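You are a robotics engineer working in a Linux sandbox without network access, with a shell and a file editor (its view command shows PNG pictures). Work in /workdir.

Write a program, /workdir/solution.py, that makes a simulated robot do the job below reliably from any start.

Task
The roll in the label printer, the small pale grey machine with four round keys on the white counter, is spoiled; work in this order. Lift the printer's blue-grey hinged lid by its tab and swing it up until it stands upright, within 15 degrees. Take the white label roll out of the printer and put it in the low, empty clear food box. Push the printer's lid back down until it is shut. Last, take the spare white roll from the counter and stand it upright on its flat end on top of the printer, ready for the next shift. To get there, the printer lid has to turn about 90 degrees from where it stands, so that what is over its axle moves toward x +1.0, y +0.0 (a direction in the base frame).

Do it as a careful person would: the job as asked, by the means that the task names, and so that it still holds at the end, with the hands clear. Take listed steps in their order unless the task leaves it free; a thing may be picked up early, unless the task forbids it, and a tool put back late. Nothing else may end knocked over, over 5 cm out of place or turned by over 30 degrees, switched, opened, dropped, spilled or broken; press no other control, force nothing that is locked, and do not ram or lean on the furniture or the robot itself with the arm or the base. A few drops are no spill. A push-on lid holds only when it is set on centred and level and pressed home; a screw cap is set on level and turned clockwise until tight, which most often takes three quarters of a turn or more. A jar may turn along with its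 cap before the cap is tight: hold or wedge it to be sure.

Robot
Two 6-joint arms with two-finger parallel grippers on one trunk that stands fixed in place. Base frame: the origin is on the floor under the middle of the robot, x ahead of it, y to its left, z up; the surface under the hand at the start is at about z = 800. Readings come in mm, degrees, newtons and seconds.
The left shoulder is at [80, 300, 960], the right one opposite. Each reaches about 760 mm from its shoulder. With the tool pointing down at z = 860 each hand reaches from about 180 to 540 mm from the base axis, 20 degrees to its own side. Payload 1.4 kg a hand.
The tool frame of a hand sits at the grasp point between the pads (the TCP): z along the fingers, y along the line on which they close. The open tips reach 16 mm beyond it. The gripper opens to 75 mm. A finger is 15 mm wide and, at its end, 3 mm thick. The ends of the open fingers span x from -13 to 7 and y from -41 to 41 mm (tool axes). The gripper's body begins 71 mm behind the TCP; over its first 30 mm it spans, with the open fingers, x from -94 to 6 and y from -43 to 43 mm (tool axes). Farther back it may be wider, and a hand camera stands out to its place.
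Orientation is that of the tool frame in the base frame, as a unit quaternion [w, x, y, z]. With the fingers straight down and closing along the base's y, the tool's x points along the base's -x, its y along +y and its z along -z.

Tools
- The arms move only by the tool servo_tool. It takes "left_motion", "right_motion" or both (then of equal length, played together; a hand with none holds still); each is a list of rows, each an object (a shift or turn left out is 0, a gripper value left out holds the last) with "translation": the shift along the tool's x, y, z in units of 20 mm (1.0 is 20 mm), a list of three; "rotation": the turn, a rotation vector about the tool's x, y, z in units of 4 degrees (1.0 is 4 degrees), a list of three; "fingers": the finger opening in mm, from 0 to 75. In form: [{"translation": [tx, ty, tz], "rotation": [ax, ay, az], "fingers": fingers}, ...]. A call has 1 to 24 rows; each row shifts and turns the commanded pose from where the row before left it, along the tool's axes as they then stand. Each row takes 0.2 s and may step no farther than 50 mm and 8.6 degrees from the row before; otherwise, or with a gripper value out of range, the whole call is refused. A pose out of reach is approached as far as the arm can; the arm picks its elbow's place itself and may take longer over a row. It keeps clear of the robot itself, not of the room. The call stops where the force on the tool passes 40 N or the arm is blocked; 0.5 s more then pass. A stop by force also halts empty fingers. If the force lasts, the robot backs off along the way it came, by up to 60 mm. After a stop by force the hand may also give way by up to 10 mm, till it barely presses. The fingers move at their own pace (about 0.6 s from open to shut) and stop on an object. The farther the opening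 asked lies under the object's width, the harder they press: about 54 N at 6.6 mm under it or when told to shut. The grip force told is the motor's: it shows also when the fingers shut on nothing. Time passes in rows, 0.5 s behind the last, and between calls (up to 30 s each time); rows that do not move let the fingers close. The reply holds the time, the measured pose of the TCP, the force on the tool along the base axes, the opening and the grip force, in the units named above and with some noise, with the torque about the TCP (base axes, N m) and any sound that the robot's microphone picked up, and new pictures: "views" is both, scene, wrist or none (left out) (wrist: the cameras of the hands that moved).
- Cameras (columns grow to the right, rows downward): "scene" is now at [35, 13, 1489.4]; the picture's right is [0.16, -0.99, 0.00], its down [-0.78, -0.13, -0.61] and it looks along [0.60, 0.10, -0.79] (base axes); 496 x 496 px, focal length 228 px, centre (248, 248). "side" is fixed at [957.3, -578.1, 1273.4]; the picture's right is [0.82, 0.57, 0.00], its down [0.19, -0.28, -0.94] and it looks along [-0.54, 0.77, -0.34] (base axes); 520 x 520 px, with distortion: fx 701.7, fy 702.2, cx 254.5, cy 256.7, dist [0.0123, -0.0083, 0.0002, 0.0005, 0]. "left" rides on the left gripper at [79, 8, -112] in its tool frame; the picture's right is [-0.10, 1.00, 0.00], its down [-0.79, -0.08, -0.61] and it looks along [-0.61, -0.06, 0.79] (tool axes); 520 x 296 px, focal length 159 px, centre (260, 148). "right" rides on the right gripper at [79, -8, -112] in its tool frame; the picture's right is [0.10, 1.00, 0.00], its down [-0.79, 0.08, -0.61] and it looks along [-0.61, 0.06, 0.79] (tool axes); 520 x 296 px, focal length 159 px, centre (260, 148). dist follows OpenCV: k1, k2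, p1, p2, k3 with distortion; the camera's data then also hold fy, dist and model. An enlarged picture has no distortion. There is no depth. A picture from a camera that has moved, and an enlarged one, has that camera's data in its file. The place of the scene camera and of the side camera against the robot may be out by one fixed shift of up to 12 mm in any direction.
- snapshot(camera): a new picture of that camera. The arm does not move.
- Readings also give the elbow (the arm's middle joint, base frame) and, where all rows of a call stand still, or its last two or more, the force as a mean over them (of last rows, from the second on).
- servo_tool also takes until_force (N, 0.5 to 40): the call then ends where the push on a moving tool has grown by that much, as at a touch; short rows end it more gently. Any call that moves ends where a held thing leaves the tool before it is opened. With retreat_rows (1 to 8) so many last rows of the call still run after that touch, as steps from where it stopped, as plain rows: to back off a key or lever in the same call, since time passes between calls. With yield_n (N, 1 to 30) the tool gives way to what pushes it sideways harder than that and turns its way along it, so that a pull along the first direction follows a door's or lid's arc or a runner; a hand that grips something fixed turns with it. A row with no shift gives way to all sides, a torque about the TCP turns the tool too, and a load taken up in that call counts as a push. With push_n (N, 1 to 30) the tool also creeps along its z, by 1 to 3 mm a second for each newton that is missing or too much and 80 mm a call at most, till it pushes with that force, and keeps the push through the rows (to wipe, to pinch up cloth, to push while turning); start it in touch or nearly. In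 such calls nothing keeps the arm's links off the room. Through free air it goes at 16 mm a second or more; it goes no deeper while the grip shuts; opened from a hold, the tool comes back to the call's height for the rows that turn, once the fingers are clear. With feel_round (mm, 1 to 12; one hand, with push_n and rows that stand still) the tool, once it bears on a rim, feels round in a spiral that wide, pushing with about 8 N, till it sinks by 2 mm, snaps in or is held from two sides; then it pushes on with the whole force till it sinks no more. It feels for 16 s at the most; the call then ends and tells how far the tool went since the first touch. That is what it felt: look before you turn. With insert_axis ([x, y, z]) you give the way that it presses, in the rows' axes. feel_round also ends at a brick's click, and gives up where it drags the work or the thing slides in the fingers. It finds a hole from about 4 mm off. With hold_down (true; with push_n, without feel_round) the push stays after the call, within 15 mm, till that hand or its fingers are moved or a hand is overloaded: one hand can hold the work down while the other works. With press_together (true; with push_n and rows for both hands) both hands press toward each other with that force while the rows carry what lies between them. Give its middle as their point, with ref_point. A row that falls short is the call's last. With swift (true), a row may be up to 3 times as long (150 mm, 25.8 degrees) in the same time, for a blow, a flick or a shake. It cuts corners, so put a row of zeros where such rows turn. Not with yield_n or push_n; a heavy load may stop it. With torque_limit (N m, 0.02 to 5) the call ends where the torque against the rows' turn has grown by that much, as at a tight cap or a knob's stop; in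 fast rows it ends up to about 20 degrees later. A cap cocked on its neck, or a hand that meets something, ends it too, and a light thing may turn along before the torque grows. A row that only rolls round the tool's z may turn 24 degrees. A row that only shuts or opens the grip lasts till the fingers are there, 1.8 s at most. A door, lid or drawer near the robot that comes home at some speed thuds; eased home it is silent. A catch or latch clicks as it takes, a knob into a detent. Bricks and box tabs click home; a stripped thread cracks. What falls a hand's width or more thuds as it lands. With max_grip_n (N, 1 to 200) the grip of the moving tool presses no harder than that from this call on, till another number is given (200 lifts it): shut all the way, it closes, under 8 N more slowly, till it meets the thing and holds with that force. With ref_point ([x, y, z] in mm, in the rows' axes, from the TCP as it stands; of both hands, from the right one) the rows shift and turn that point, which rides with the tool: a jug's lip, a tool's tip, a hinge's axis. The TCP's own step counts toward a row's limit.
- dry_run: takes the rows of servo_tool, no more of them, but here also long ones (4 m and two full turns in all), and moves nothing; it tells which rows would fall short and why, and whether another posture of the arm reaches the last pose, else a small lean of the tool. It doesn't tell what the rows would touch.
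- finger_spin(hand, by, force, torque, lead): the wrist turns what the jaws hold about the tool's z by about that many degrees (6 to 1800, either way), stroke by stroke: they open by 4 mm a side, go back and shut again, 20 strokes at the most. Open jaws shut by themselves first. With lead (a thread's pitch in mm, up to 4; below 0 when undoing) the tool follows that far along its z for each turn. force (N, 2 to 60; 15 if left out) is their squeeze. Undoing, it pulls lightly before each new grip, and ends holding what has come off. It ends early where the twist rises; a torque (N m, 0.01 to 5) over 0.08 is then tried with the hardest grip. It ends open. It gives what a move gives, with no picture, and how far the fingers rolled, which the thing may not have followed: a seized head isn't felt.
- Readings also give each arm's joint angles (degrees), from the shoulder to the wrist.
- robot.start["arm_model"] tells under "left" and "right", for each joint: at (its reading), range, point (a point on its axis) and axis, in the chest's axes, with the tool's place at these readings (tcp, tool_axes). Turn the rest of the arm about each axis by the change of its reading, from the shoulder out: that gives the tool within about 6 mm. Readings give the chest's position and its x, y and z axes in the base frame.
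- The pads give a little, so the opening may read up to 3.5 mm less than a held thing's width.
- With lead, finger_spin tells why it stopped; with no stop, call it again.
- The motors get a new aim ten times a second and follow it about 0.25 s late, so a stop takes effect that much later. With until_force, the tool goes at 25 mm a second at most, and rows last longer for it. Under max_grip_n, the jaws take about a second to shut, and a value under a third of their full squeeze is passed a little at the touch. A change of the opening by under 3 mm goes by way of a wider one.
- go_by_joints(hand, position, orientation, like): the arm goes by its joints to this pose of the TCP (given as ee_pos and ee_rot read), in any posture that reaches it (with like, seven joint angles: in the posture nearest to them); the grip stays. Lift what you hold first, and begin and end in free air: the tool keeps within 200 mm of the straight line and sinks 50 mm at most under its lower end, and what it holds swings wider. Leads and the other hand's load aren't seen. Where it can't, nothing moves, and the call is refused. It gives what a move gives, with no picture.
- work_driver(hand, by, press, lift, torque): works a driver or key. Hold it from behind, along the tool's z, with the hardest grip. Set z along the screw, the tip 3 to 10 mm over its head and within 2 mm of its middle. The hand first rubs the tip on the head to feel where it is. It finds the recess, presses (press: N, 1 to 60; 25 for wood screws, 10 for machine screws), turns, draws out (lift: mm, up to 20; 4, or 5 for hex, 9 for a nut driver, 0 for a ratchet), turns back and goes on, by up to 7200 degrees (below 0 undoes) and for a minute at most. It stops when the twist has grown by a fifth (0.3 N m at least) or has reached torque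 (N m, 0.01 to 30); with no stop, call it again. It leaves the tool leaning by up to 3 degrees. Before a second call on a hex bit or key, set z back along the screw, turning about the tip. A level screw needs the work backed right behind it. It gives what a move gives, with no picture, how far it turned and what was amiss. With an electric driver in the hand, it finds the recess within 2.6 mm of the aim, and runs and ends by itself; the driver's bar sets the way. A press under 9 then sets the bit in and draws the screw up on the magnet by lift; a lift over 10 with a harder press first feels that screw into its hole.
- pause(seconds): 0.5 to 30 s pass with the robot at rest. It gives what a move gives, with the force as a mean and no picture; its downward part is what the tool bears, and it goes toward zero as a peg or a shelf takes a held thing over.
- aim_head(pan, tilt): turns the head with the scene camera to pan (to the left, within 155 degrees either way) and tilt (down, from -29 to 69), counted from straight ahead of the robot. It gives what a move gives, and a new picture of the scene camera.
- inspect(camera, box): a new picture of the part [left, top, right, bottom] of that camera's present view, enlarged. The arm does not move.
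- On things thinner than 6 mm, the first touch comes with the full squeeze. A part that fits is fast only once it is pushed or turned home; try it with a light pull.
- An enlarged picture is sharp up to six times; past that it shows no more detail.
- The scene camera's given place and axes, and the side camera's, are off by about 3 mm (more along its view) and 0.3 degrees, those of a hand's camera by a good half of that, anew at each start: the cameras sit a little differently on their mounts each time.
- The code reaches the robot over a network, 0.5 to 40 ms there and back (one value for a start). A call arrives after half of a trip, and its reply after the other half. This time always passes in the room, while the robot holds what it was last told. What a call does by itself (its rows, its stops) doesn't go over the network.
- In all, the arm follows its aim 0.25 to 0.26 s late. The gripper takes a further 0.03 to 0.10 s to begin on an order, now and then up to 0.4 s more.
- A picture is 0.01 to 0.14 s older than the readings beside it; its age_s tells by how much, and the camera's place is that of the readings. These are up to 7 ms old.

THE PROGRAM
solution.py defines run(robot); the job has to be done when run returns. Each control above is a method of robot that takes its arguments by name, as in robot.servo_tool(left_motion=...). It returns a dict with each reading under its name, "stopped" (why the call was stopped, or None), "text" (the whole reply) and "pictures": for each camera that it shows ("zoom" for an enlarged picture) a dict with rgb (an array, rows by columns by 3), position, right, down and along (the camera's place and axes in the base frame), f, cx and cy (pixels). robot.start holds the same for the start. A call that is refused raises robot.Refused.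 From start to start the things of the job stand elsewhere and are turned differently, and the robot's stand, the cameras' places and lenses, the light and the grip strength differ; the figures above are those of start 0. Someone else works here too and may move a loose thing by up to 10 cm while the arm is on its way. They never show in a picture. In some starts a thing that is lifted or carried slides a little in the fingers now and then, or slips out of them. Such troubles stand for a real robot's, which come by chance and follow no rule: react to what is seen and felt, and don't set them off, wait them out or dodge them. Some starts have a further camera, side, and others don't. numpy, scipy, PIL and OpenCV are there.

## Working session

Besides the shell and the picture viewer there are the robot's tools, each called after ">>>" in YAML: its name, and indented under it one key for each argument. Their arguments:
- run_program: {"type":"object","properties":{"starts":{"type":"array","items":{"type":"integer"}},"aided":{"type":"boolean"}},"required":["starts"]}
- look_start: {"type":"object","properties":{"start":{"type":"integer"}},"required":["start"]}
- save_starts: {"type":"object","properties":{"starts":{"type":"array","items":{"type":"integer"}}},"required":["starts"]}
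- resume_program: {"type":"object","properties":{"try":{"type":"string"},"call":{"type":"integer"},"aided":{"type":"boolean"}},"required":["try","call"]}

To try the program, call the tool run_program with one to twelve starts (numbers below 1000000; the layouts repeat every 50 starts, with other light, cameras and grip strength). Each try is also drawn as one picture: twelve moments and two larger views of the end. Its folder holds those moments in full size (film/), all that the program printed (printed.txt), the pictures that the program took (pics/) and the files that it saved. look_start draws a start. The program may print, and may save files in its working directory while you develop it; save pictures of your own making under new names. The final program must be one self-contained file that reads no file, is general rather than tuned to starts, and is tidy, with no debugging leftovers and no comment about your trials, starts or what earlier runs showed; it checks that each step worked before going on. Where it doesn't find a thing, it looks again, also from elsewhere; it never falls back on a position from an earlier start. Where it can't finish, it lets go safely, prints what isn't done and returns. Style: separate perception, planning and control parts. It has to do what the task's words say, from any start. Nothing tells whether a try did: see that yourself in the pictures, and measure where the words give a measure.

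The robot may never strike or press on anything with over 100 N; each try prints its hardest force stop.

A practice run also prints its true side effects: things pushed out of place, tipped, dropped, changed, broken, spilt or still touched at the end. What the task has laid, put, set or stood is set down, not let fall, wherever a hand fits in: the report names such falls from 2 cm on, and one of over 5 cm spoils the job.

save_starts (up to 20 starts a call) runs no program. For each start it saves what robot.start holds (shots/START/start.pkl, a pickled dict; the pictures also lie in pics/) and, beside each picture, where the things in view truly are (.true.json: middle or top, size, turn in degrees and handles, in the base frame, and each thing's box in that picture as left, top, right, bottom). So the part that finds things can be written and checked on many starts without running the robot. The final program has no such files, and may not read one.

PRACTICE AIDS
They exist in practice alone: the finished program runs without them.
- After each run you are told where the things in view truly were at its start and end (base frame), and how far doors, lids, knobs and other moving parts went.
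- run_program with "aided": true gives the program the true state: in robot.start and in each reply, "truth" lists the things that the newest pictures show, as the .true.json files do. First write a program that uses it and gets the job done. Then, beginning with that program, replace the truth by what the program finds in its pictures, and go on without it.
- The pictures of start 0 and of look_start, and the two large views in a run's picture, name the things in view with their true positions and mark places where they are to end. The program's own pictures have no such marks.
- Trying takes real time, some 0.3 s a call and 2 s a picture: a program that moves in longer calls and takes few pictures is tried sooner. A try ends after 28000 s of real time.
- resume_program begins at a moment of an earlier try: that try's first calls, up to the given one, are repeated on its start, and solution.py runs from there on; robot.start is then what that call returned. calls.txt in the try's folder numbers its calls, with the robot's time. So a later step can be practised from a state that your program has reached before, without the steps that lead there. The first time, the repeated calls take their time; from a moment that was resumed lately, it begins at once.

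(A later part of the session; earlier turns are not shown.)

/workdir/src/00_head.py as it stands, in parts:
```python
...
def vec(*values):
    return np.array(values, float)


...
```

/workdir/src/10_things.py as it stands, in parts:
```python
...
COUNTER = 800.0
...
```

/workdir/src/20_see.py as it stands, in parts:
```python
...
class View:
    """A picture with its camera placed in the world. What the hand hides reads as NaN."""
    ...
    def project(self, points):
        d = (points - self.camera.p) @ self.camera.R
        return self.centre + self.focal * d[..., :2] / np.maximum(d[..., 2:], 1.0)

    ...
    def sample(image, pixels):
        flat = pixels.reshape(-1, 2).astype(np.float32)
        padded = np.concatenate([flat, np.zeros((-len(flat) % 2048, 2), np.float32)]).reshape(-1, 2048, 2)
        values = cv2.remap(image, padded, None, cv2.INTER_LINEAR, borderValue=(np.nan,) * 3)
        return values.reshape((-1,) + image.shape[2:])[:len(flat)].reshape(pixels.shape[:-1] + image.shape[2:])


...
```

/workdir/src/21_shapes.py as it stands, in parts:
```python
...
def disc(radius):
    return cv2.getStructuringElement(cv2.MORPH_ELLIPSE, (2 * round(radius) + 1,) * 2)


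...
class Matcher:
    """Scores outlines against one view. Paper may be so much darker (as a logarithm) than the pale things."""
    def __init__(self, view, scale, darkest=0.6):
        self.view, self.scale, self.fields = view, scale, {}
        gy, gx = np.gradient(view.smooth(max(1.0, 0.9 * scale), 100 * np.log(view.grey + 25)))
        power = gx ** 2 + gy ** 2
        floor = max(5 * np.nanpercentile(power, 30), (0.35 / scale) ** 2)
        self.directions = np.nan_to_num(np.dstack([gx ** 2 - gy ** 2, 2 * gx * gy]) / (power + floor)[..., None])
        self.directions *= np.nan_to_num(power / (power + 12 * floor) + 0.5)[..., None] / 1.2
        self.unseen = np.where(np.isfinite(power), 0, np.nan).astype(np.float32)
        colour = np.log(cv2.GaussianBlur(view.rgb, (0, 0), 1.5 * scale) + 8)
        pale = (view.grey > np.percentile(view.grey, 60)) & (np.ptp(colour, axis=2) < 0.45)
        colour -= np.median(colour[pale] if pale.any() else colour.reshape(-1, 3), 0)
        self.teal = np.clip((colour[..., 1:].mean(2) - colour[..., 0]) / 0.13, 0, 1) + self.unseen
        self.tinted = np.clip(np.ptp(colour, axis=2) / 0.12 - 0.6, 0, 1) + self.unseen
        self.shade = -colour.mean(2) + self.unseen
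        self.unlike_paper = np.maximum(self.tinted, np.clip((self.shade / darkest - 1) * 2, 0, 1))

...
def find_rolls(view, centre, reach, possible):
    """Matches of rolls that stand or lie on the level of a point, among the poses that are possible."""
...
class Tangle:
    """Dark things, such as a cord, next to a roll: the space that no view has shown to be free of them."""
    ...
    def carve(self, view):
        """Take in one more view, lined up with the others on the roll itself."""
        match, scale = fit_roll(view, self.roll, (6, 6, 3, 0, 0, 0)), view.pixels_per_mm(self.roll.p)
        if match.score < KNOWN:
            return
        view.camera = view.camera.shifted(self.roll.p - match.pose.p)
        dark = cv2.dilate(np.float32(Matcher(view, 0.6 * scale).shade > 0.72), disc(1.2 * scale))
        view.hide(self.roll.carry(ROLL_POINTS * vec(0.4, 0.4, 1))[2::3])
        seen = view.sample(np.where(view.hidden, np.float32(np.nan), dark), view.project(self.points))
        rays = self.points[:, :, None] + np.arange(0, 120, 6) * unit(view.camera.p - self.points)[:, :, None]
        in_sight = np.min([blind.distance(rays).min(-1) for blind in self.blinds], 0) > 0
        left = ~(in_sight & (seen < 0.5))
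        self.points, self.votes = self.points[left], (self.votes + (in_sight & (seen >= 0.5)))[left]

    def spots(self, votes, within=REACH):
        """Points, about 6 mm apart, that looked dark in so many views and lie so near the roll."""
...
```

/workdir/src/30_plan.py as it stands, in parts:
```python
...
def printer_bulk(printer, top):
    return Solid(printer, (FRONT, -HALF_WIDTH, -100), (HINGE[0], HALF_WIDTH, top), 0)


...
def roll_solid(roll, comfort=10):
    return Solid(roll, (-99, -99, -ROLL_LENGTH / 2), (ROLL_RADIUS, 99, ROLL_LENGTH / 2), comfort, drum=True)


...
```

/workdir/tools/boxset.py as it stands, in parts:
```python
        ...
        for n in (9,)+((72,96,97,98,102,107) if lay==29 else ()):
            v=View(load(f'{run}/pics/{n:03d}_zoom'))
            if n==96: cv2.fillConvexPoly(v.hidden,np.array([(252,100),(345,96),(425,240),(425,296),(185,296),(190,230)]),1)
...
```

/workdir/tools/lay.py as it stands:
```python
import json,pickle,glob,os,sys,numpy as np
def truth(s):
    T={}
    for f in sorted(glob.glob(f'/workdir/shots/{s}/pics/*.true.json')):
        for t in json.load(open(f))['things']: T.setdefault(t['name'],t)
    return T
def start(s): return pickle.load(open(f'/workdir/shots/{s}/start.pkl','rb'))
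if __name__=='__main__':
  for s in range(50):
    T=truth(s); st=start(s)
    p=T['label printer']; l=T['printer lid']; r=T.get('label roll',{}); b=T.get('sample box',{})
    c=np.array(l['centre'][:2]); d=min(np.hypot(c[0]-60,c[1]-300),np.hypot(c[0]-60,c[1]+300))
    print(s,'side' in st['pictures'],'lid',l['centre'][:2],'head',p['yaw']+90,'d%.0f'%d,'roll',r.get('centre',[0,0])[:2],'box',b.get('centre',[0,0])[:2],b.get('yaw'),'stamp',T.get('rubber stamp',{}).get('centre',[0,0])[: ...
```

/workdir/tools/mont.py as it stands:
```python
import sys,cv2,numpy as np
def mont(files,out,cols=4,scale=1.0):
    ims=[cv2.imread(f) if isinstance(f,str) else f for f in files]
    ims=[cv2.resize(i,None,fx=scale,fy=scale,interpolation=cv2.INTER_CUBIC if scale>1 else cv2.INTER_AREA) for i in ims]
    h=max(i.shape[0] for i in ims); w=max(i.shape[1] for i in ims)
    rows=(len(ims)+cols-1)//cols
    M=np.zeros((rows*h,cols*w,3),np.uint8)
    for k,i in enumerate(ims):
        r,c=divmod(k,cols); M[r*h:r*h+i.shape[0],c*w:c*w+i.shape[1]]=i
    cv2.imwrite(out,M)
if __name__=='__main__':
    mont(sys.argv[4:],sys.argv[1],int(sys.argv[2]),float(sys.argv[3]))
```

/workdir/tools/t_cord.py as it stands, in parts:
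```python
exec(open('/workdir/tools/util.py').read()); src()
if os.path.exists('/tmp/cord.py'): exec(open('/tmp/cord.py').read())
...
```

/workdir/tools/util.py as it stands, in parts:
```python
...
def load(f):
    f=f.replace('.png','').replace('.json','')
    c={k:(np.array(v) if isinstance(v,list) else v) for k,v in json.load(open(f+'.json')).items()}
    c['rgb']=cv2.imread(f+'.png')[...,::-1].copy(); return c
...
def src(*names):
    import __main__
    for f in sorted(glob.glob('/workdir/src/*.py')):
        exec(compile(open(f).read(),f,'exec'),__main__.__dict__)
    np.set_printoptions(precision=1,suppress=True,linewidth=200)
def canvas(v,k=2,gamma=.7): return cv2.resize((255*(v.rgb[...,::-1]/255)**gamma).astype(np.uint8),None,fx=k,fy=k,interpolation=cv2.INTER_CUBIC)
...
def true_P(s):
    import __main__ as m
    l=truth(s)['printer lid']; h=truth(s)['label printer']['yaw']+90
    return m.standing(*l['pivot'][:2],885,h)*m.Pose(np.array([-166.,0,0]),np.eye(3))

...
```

View /workdir/view/a.png

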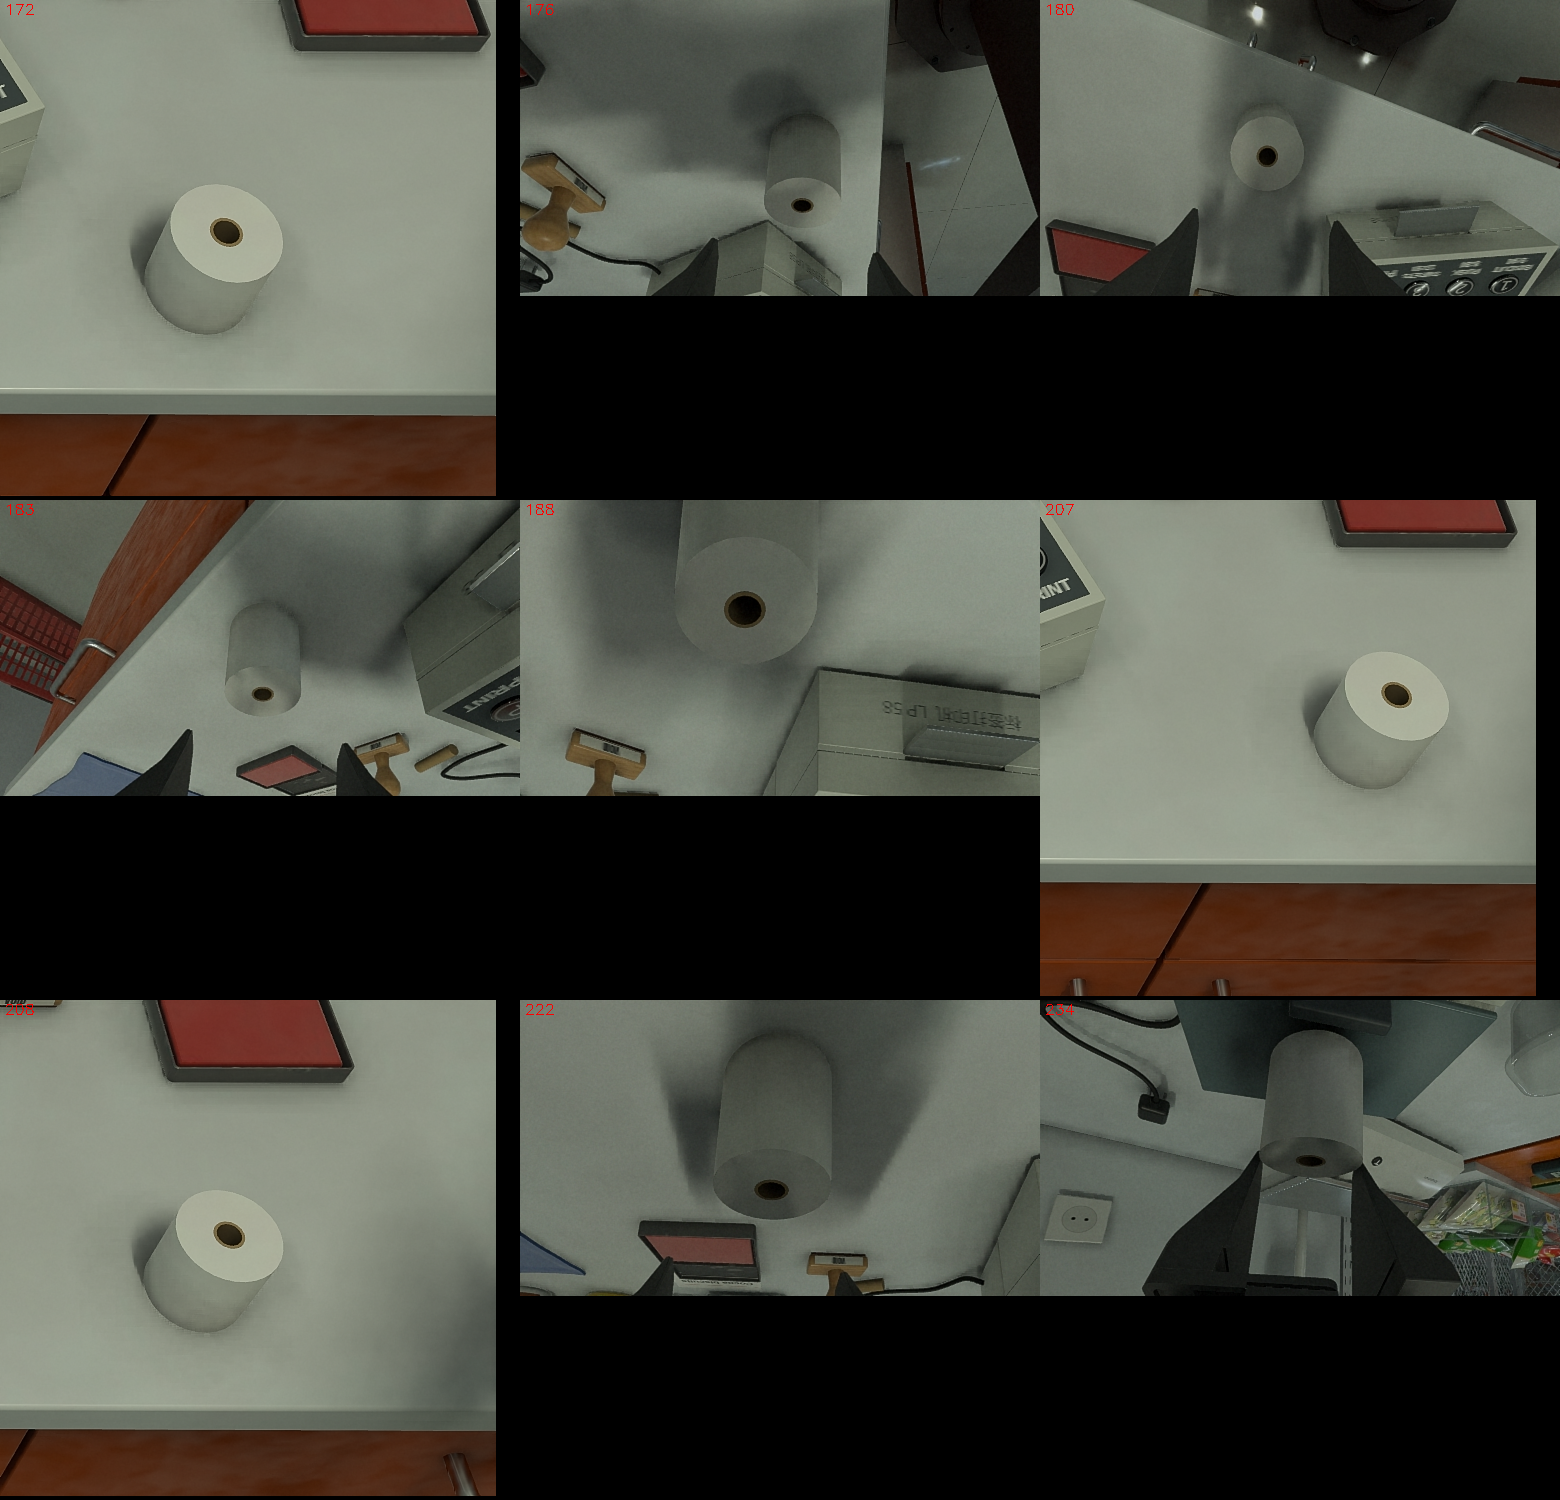

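```bash
cd /workdir; sed -n 75,180p src/21_shapes.py
```

```text
    def face_flaws(self, outline):
        """How coloured, dark or patchy the faces look."""
        if outline.faces is None:
            return 0.0
        shade = self.view.sample(self.shade, self.view.project(outline.faces))
        step = np.nan_to_num(abs(np.diff(shade))).max(-1, initial=0)
        return (0.8 * self.mean_at(self.unlike_paper, outline.faces) + 0.5 * np.clip(step / 0.2 - 1.2, 0, 1)).mean(-1)

    def score(self, shape, poses, blur):
        scores = []
        for part in np.array_split(np.arange(len(poses.p)), len(poses.p) // 3000 + 1):
            outline = shape(poses.pick(part), self.view.camera.p)
            cues = [self.edge_score] if outline.darker is None else [self.edge_score, self.step_score]
            scores.append(np.mean([cue(outline, blur) for cue in cues], 0) - self.face_flaws(outline))
        return np.concatenate(scores)

    def refine(self, shape, guess, spread):
        """The best pose near a guess; the spread is of shifts and turns along the world's axes."""
        random, spread = np.random.default_rng(0), np.asarray(spread, float) + 1e-3
        mean, extent = np.zeros(6), np.diag(spread)
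        for blur in (3, 2, 1.2, 0.7, 0.7, 0.7):
            changes = mean + random.normal(size=(300, 6)) @ extent.T
            poses = Pose(guess.p + changes[:, :3], turn(changes[:, 3:]) @ guess.R)
            order = np.argsort(0.004 * ((changes / spread) ** 2).sum(1) - self.score(shape, poses, blur))
            best = changes[order[:20]]
            mean, extent = best.mean(0), np.linalg.cholesky(1.5 * np.cov(best.T) + np.diag(spread / 50) ** 2)
        pose = Pose(guess.p + mean[:3], turn(mean[3:]) @ guess.R)
        return Match(pose, self.score(shape, stack([pose]), 0.7)[0])

    def find(self, shape, poses, spread, count=5):
        """The best separate matches among candidate poses, refined."""
        poses = poses.pick(np.isfinite(self.view.sample(self.unseen, self.view.project(poses.p))))
        scores, matches = self.score(shape, poses, 3) if len(poses.p) else np.zeros(0), []
        while len(matches) < count and np.isfinite(scores).any():
            best = poses.pick(np.argmax(scores))
            scores[np.linalg.norm(poses.p - best.p, axis=1) < 18] = -np.inf
            matches.append(self.refine(shape, best, spread))
        return sorted(matches, key=lambda match: -match.score)


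def roll_outline(rolls, eye):
    """The rims, the sides and the core of rolls as seen from a point."""
    axis = rolls.R[..., 2] * np.sign(((eye - rolls.p) * rolls.R[..., 2]).sum(-1, keepdims=True))
    frames = Pose(rolls.p, facing(axis, eye - rolls.p))
    out, _, up = frames.local(eye).T[..., None]
    half, end = np.arccos(np.clip(ROLL_RADIUS / out, -1, 0.9)), ROLL_LENGTH / 2
    end_seen = np.clip((up - end) / np.hypot(out, up) / 0.25, 0, 1)
    shares, ring = np.linspace(-0.92, 0.92, 12), np.linspace(0, 2 * math.pi, 8, endpoint=False) + 0 * half

    def arc(angles, radius, height, weight):
        cos, sin = np.cos(angles), np.sin(angles)
        return points_of(radius * cos, radius * sin, height), points_of(-sin, cos, 0), weight + 0 * cos

    parts = [arc(half * shares, ROLL_RADIUS, end, 1), arc(half * shares, ROLL_RADIUS, -end, 1),
             arc(math.pi + (math.pi - half) * shares, ROLL_RADIUS, end, end_seen),
             arc(ring, CORE_RADIUS, end, 1.5 * end_seen)]
    for sign in (1, -1):
        side = arc(sign * half + np.zeros(8), ROLL_RADIUS, np.linspace(-25, 25, 8), 1.5 * out / np.hypot(out, up))
        parts.append((side[0], Z + 0 * side[0], side[2]))
    points, tangents, weights = (np.concatenate(part, 1) for part in zip(*parts))
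    faces = [arc(half * share + np.zeros(4), ROLL_RADIUS, vec(-21, -7, 7, 21), 1)[0]
             for share in (-0.6, -0.2, 0.2, 0.6)]
    faces.append(np.where(end_seen[..., None] > 0.99, arc(ring[:, 1::2], 18, end, 1)[0], faces[1]))
    return Outline(frames.carry(points), tangents @ np.swapaxes(frames.R, 1, 2), weights,
                   np.stack([frames.carry(row) for row in faces], 1))


def shaded_roll_outline(rolls, eye):
    """For a roll in the shade of the fingers, whose faces tell nothing."""
    return roll_outline(rolls, eye)._replace(faces=None)


def rounded_rectangle(size, corner):
    """Points along a level outline, and the outward normals there."""
    x, y = size[:2] - corner
    quarter = ([(x, t * y, 0) for t in (0.25, 0.75)] + [(x, y, a) for a in (15, 45, 75)]
               + [(t * x, y, 90) for t in (0.1, 0.3, 0.5, 0.7, 0.9)])
    centres, normals = np.array(quarter) * vec(1, 1, 0), apply(about(Z, np.array(quarter)[:, 2]), X)
    mirrors = np.array([(1, 1, 1), (-1, 1, 1), (1, -1, 1), (-1, -1, 1)])[:, None]
    return ((centres + corner * normals + size[2] * Z) * mirrors).reshape(-1, 3), (normals * mirrors).reshape(-1, 3)


BOX_EDGES = [np.concatenate(part) for part in zip(rounded_rectangle(BOX_RIM - vec(0.7, 0.7, 2), BOX_CORNER + 2),
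                                                  rounded_rectangle(BOX_FOOT, BOX_CORNER - 2))]
BOX_FACES = np.array([(x, y, z) for x in (-55, -20, 20, 55) for y in (-24, 24) for z in (2, 45)], float)


def box_outline(boxes, eye):
    """The rim, and the side of the foot that faces the eye. Long straight edges are common and count less.
    Within its silhouette the clear plastic dims the counter a little."""
    points, normals = boxes.carry(BOX_EDGES[0]), BOX_EDGES[1] @ np.swapaxes(boxes.R, 1, 2)
    on_rim, to_eye = BOX_EDGES[0][:, 2] > 30, (unit(eye - points) * normals).sum(-1)
    weights = np.where(on_rim, 1.0, np.clip(to_eye / 0.15, 0, 1)) * (1 - 0.45 * BOX_EDGES[1][:, 1] ** 4)
    silhouette = np.where(on_rim, to_eye < 0.2, np.clip(to_eye / 0.1 - 1, 0, 1))
    return Outline(points, np.cross(Z, normals), weights, boxes.carry(BOX_FACES)[:, :, None],
                   -normals * silhouette[..., None])


def grid_over(centre, reach, gap, headings=(0.0,)):
    """Columns of x, y and heading that cover a square."""
    steps = np.arange(-reach, reach + 1, gap)
    return [a.ravel() for a in np.meshgrid(centre[0] + steps, centre[1] + steps, headings)]


def find_box(view, centre, reach, possible):
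```

```bash
cd /workdir; python3 - <<'EOF'
import re
p='src/20_see.py'; s=open(p).read()
s=s.replace("np.zeros((-len(flat) % 2048, 2), np.float32)","np.zeros((2048 - len(flat) % 2048, 2), np.float32)")
open(p,'w').write(s)
EOF
awk 'length>120' src/*.py; python3 tools/t_tangle.py "[('028_1052',[172,176,180,183]),('028_1052',[208,211,214,218]),('027_1031',[180,183,186,189])]"
```

```text
028_1052 [ 380.4 -234.9  831.3] 0.97 trigger 31 [-21.7  26.2   7.5] [15.  47.5 70. ]
   final 17 [-80.    1.7   7.5] [-73.1  34.4  27.5]
028_1052 [ 394.  -304.8  828.8] 0.97 trigger 22 [-18.5  26.2   8.8] [15.  50.  64.6]
   final 0  
027_1031 [ 451.1 -301.   828.8] 0.93 trigger 45 [-52.5 -25.    8.4] [-44.4  25.   22.5]
   final 11 [-50.  -57.5   8.5] [-45.    4.2  20. ]
```

View /workdir/view/a.png

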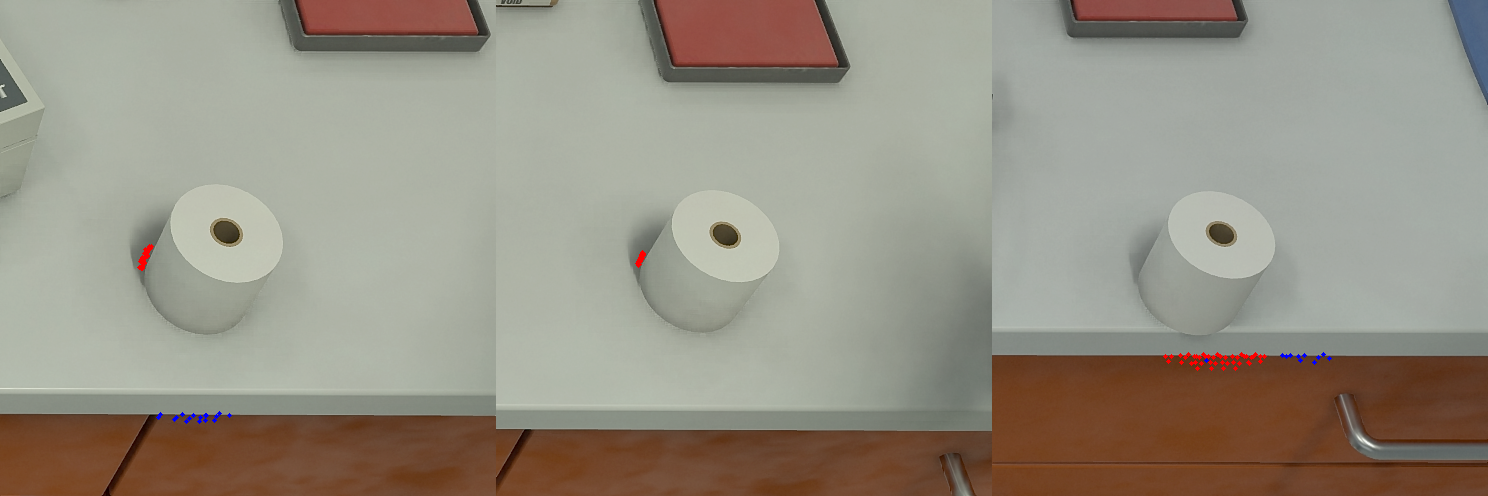

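```bash
cd /workdir; cat > tools/surveys.py <<'EOF'
import glob,json,os,sys
out=[]
for d in sorted(glob.glob('/workdir/runs/02[3-9]_start*')+glob.glob('/workdir/runs/03*_start*')):
    fs=sorted(glob.glob(d+'/pics/*_zoom.json'))
    k=''.join('H' if json.load(open(f))['position'][2]>1400 else 'a' for f in fs)
    i=k.rfind('HHHHaaaa')
    if i>12:
        n=[int(os.path.basename(f)[:3]) for f in fs[i+3:i+7]]
        out.append((os.path.basename(d).replace('start',''),n))
print(out)
EOF
python3 tools/surveys.py
```

```text
[('023_206', [304, 307, 311, 316]), ('023_240', [207, 211, 214, 218]), ('024_203', [226, 230, 234, 237]), ('024_209', [221, 225, 228, 232]), ('025_306', [234, 239, 242, 245]), ('025_307', [158, 162, 166, 169]), ('025_310', [212, 215, 218, 221]), ('025_315', [241, 244, 247, 250]), ('025_332', [225, 228, 231, 234]), ('025_336', [180, 184, 187, 190]), ('025_349', [308, 312, 316, 319]), ('026_1018', [165, 168, 172, 175]), ('026_1021', [178, 183, 186, 189]), ('026_1024', [170, 174, 178, 181]), ('026_1025', [169, 173, 176, 180]), ('026_1027', [195, 198, 202, 205]), ('027_1030', [181, 185, 188, 191]), ('027_1031', [180, 183, 186, 189]), ('027_1032', [290, 293, 296, 299]), ('027_1034', [146, 149, 153, 156]), ('027_1036', [185, 188, 191, 194]), ('027_1039', [168, 172, 175, 179]), ('027_1040', [149, 153, 156, 159]), ('028_1041', [170, 173, 176, 180]), ('028_1044', [163, 166, 169, 173]), ('028_1046', [148, 152, 156, 159]), ('028_1049', [165, 170, 173, 176]), ('028_1050', [220, 223, 226, 229]), ('028_1052', [208, 211, 214, 218]), ('029_1056', [218, 222, 225, 228]), ('029_1065', [234, 237, 240, 243]), ('029_1082', [259, 262, 265, 268]), ('029_1115', [228, 231, 234, 237])]
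```

```bash
cd /workdir; python3 - <<'EOF'
p='src/21_shapes.py'; s=open(p).read()
s=s.replace("""        self.tinted = np.clip(np.ptp(colour, axis=2) / 0.12 - 0.6, 0, 1) + self.unseen
""","""        self.chroma = np.ptp(colour, axis=2) + self.unseen
        self.tinted = np.clip(self.chroma / 0.12 - 0.6, 0, 1)
""")
s=s.replace("""        dark = cv2.dilate(np.float32(Matcher(view, 0.6 * scale).shade > 0.72), disc(1.2 * scale))
""","""        matcher = Matcher(view, 0.6 * scale)
        dark = cv2.dilate(np.float32((matcher.shade > 0.72) & (matcher.chroma < CH)), disc(1.2 * scale))
""")
open(p,'w').write(s)
EOF
cat > tools/t_tangle.py <<'EOF'
exec(open('/workdir/tools/util.py').read()); src()
cases=eval(sys.argv[1])
ims=[]
for run,nums in cases:
    s=int(run.split('_')[1]); d=f'/workdir/runs/{run.replace("_","_start")}/pics/'
    P=true_P(s%50); v=View(load(d+f'{nums[0]:03d}_zoom'))
    c=v.camera; ray=c.R@vec((248-v.centre[0])/v.focal,(248-v.centre[1])/v.focal,1)
    ctr=c.p+ray*(COUNTER+30-c.p[2])/ray[2]; ctr[2]=COUNTER
    m=max(find_rolls(v,ctr,40,lambda r:abs(r.R[:,2,2])>.9),key=lambda m:m.score); roll=m.pose
    im=canvas(v,1); txt=[]
    for CH,col,r in ((9,(0,0,255),3),(0.7,(255,0,0),2)):
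        views=[View(load(d+f'{n:03d}_zoom')) for n in nums]
        t=Tangle(roll, roll_solid(roll), printer_bulk(P, 4)._replace(rounding=3))
        t.carve(views[0]); n=len(t.spots(1,28))
        for w in views[1:]: t.carve(w)
        S=t.spots(2); txt.append(f'{n}/{len(S)}')
        for p in views[0].project(S): cv2.circle(im,tuple(int(a) for a in p),r,col,-1)
    print(run,txt,flush=True)
    im=cv2.resize(im,(310,310),interpolation=cv2.INTER_AREA); cv2.putText(im,run+' '+' '.join(txt),(4,14),0,.5,(0,0,255)); ims.append(im)
while len(ims)%5: ims.append(0*ims[0])
cv2.imwrite(sys.argv[2],np.vstack([np.hstack(ims[i:i+5]) for i in range(0,len(ims),5)]))
EOF
L=$(python3 tools/surveys.py); export OMP_NUM_THREADS=1; python3 tools/t_tangle.py "$L[:17]" view/a.png > /tmp/o1 & python3 tools/t_tangle.py "$L[17:]" view/b.png > /tmp/o2; wait; cat /tmp/o1 /tmp/o2
```

```text
023_206 ['0/0', '0/0']
023_240 ['223/60', '222/60']
024_203 ['33/10', '33/4']
024_209 ['30/11', '30/3']
025_306 ['16/8', '12/0']
025_307 ['139/34', '135/27']
025_310 ['195/61', '192/61']
025_315 ['93/97', '91/80']
025_332 ['188/167', '187/133']
025_336 ['348/204', '267/125']
025_349 ['182/166', '182/166']
026_1018 ['387/154', '383/149']
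026_1021 ['116/35', '116/35']
026_1024 ['459/274', '295/139']
026_1025 ['454/365', '304/186']
026_1027 ['65/52', '65/40']
027_1030 ['219/119', '214/92']
027_1031 ['45/11', '25/0']
027_1032 ['169/233', '155/176']
027_1034 ['592/524', '264/168']
027_1036 ['330/232', '258/138']
027_1039 ['206/65', '166/38']
027_1040 ['247/78', '245/77']
028_1041 ['143/199', '143/192']
028_1044 ['250/209', '250/209']
028_1046 ['24/197', '19/10']
028_1049 ['511/486', '511/486']
028_1050 ['237/126', '237/126']
028_1052 ['22/0', '22/0']
029_1056 ['21/5', '21/0']
029_1065 ['90/102', '87/93']
029_1082 ['174/143', '167/91']
029_1115 ['92/112', '90/95']
```

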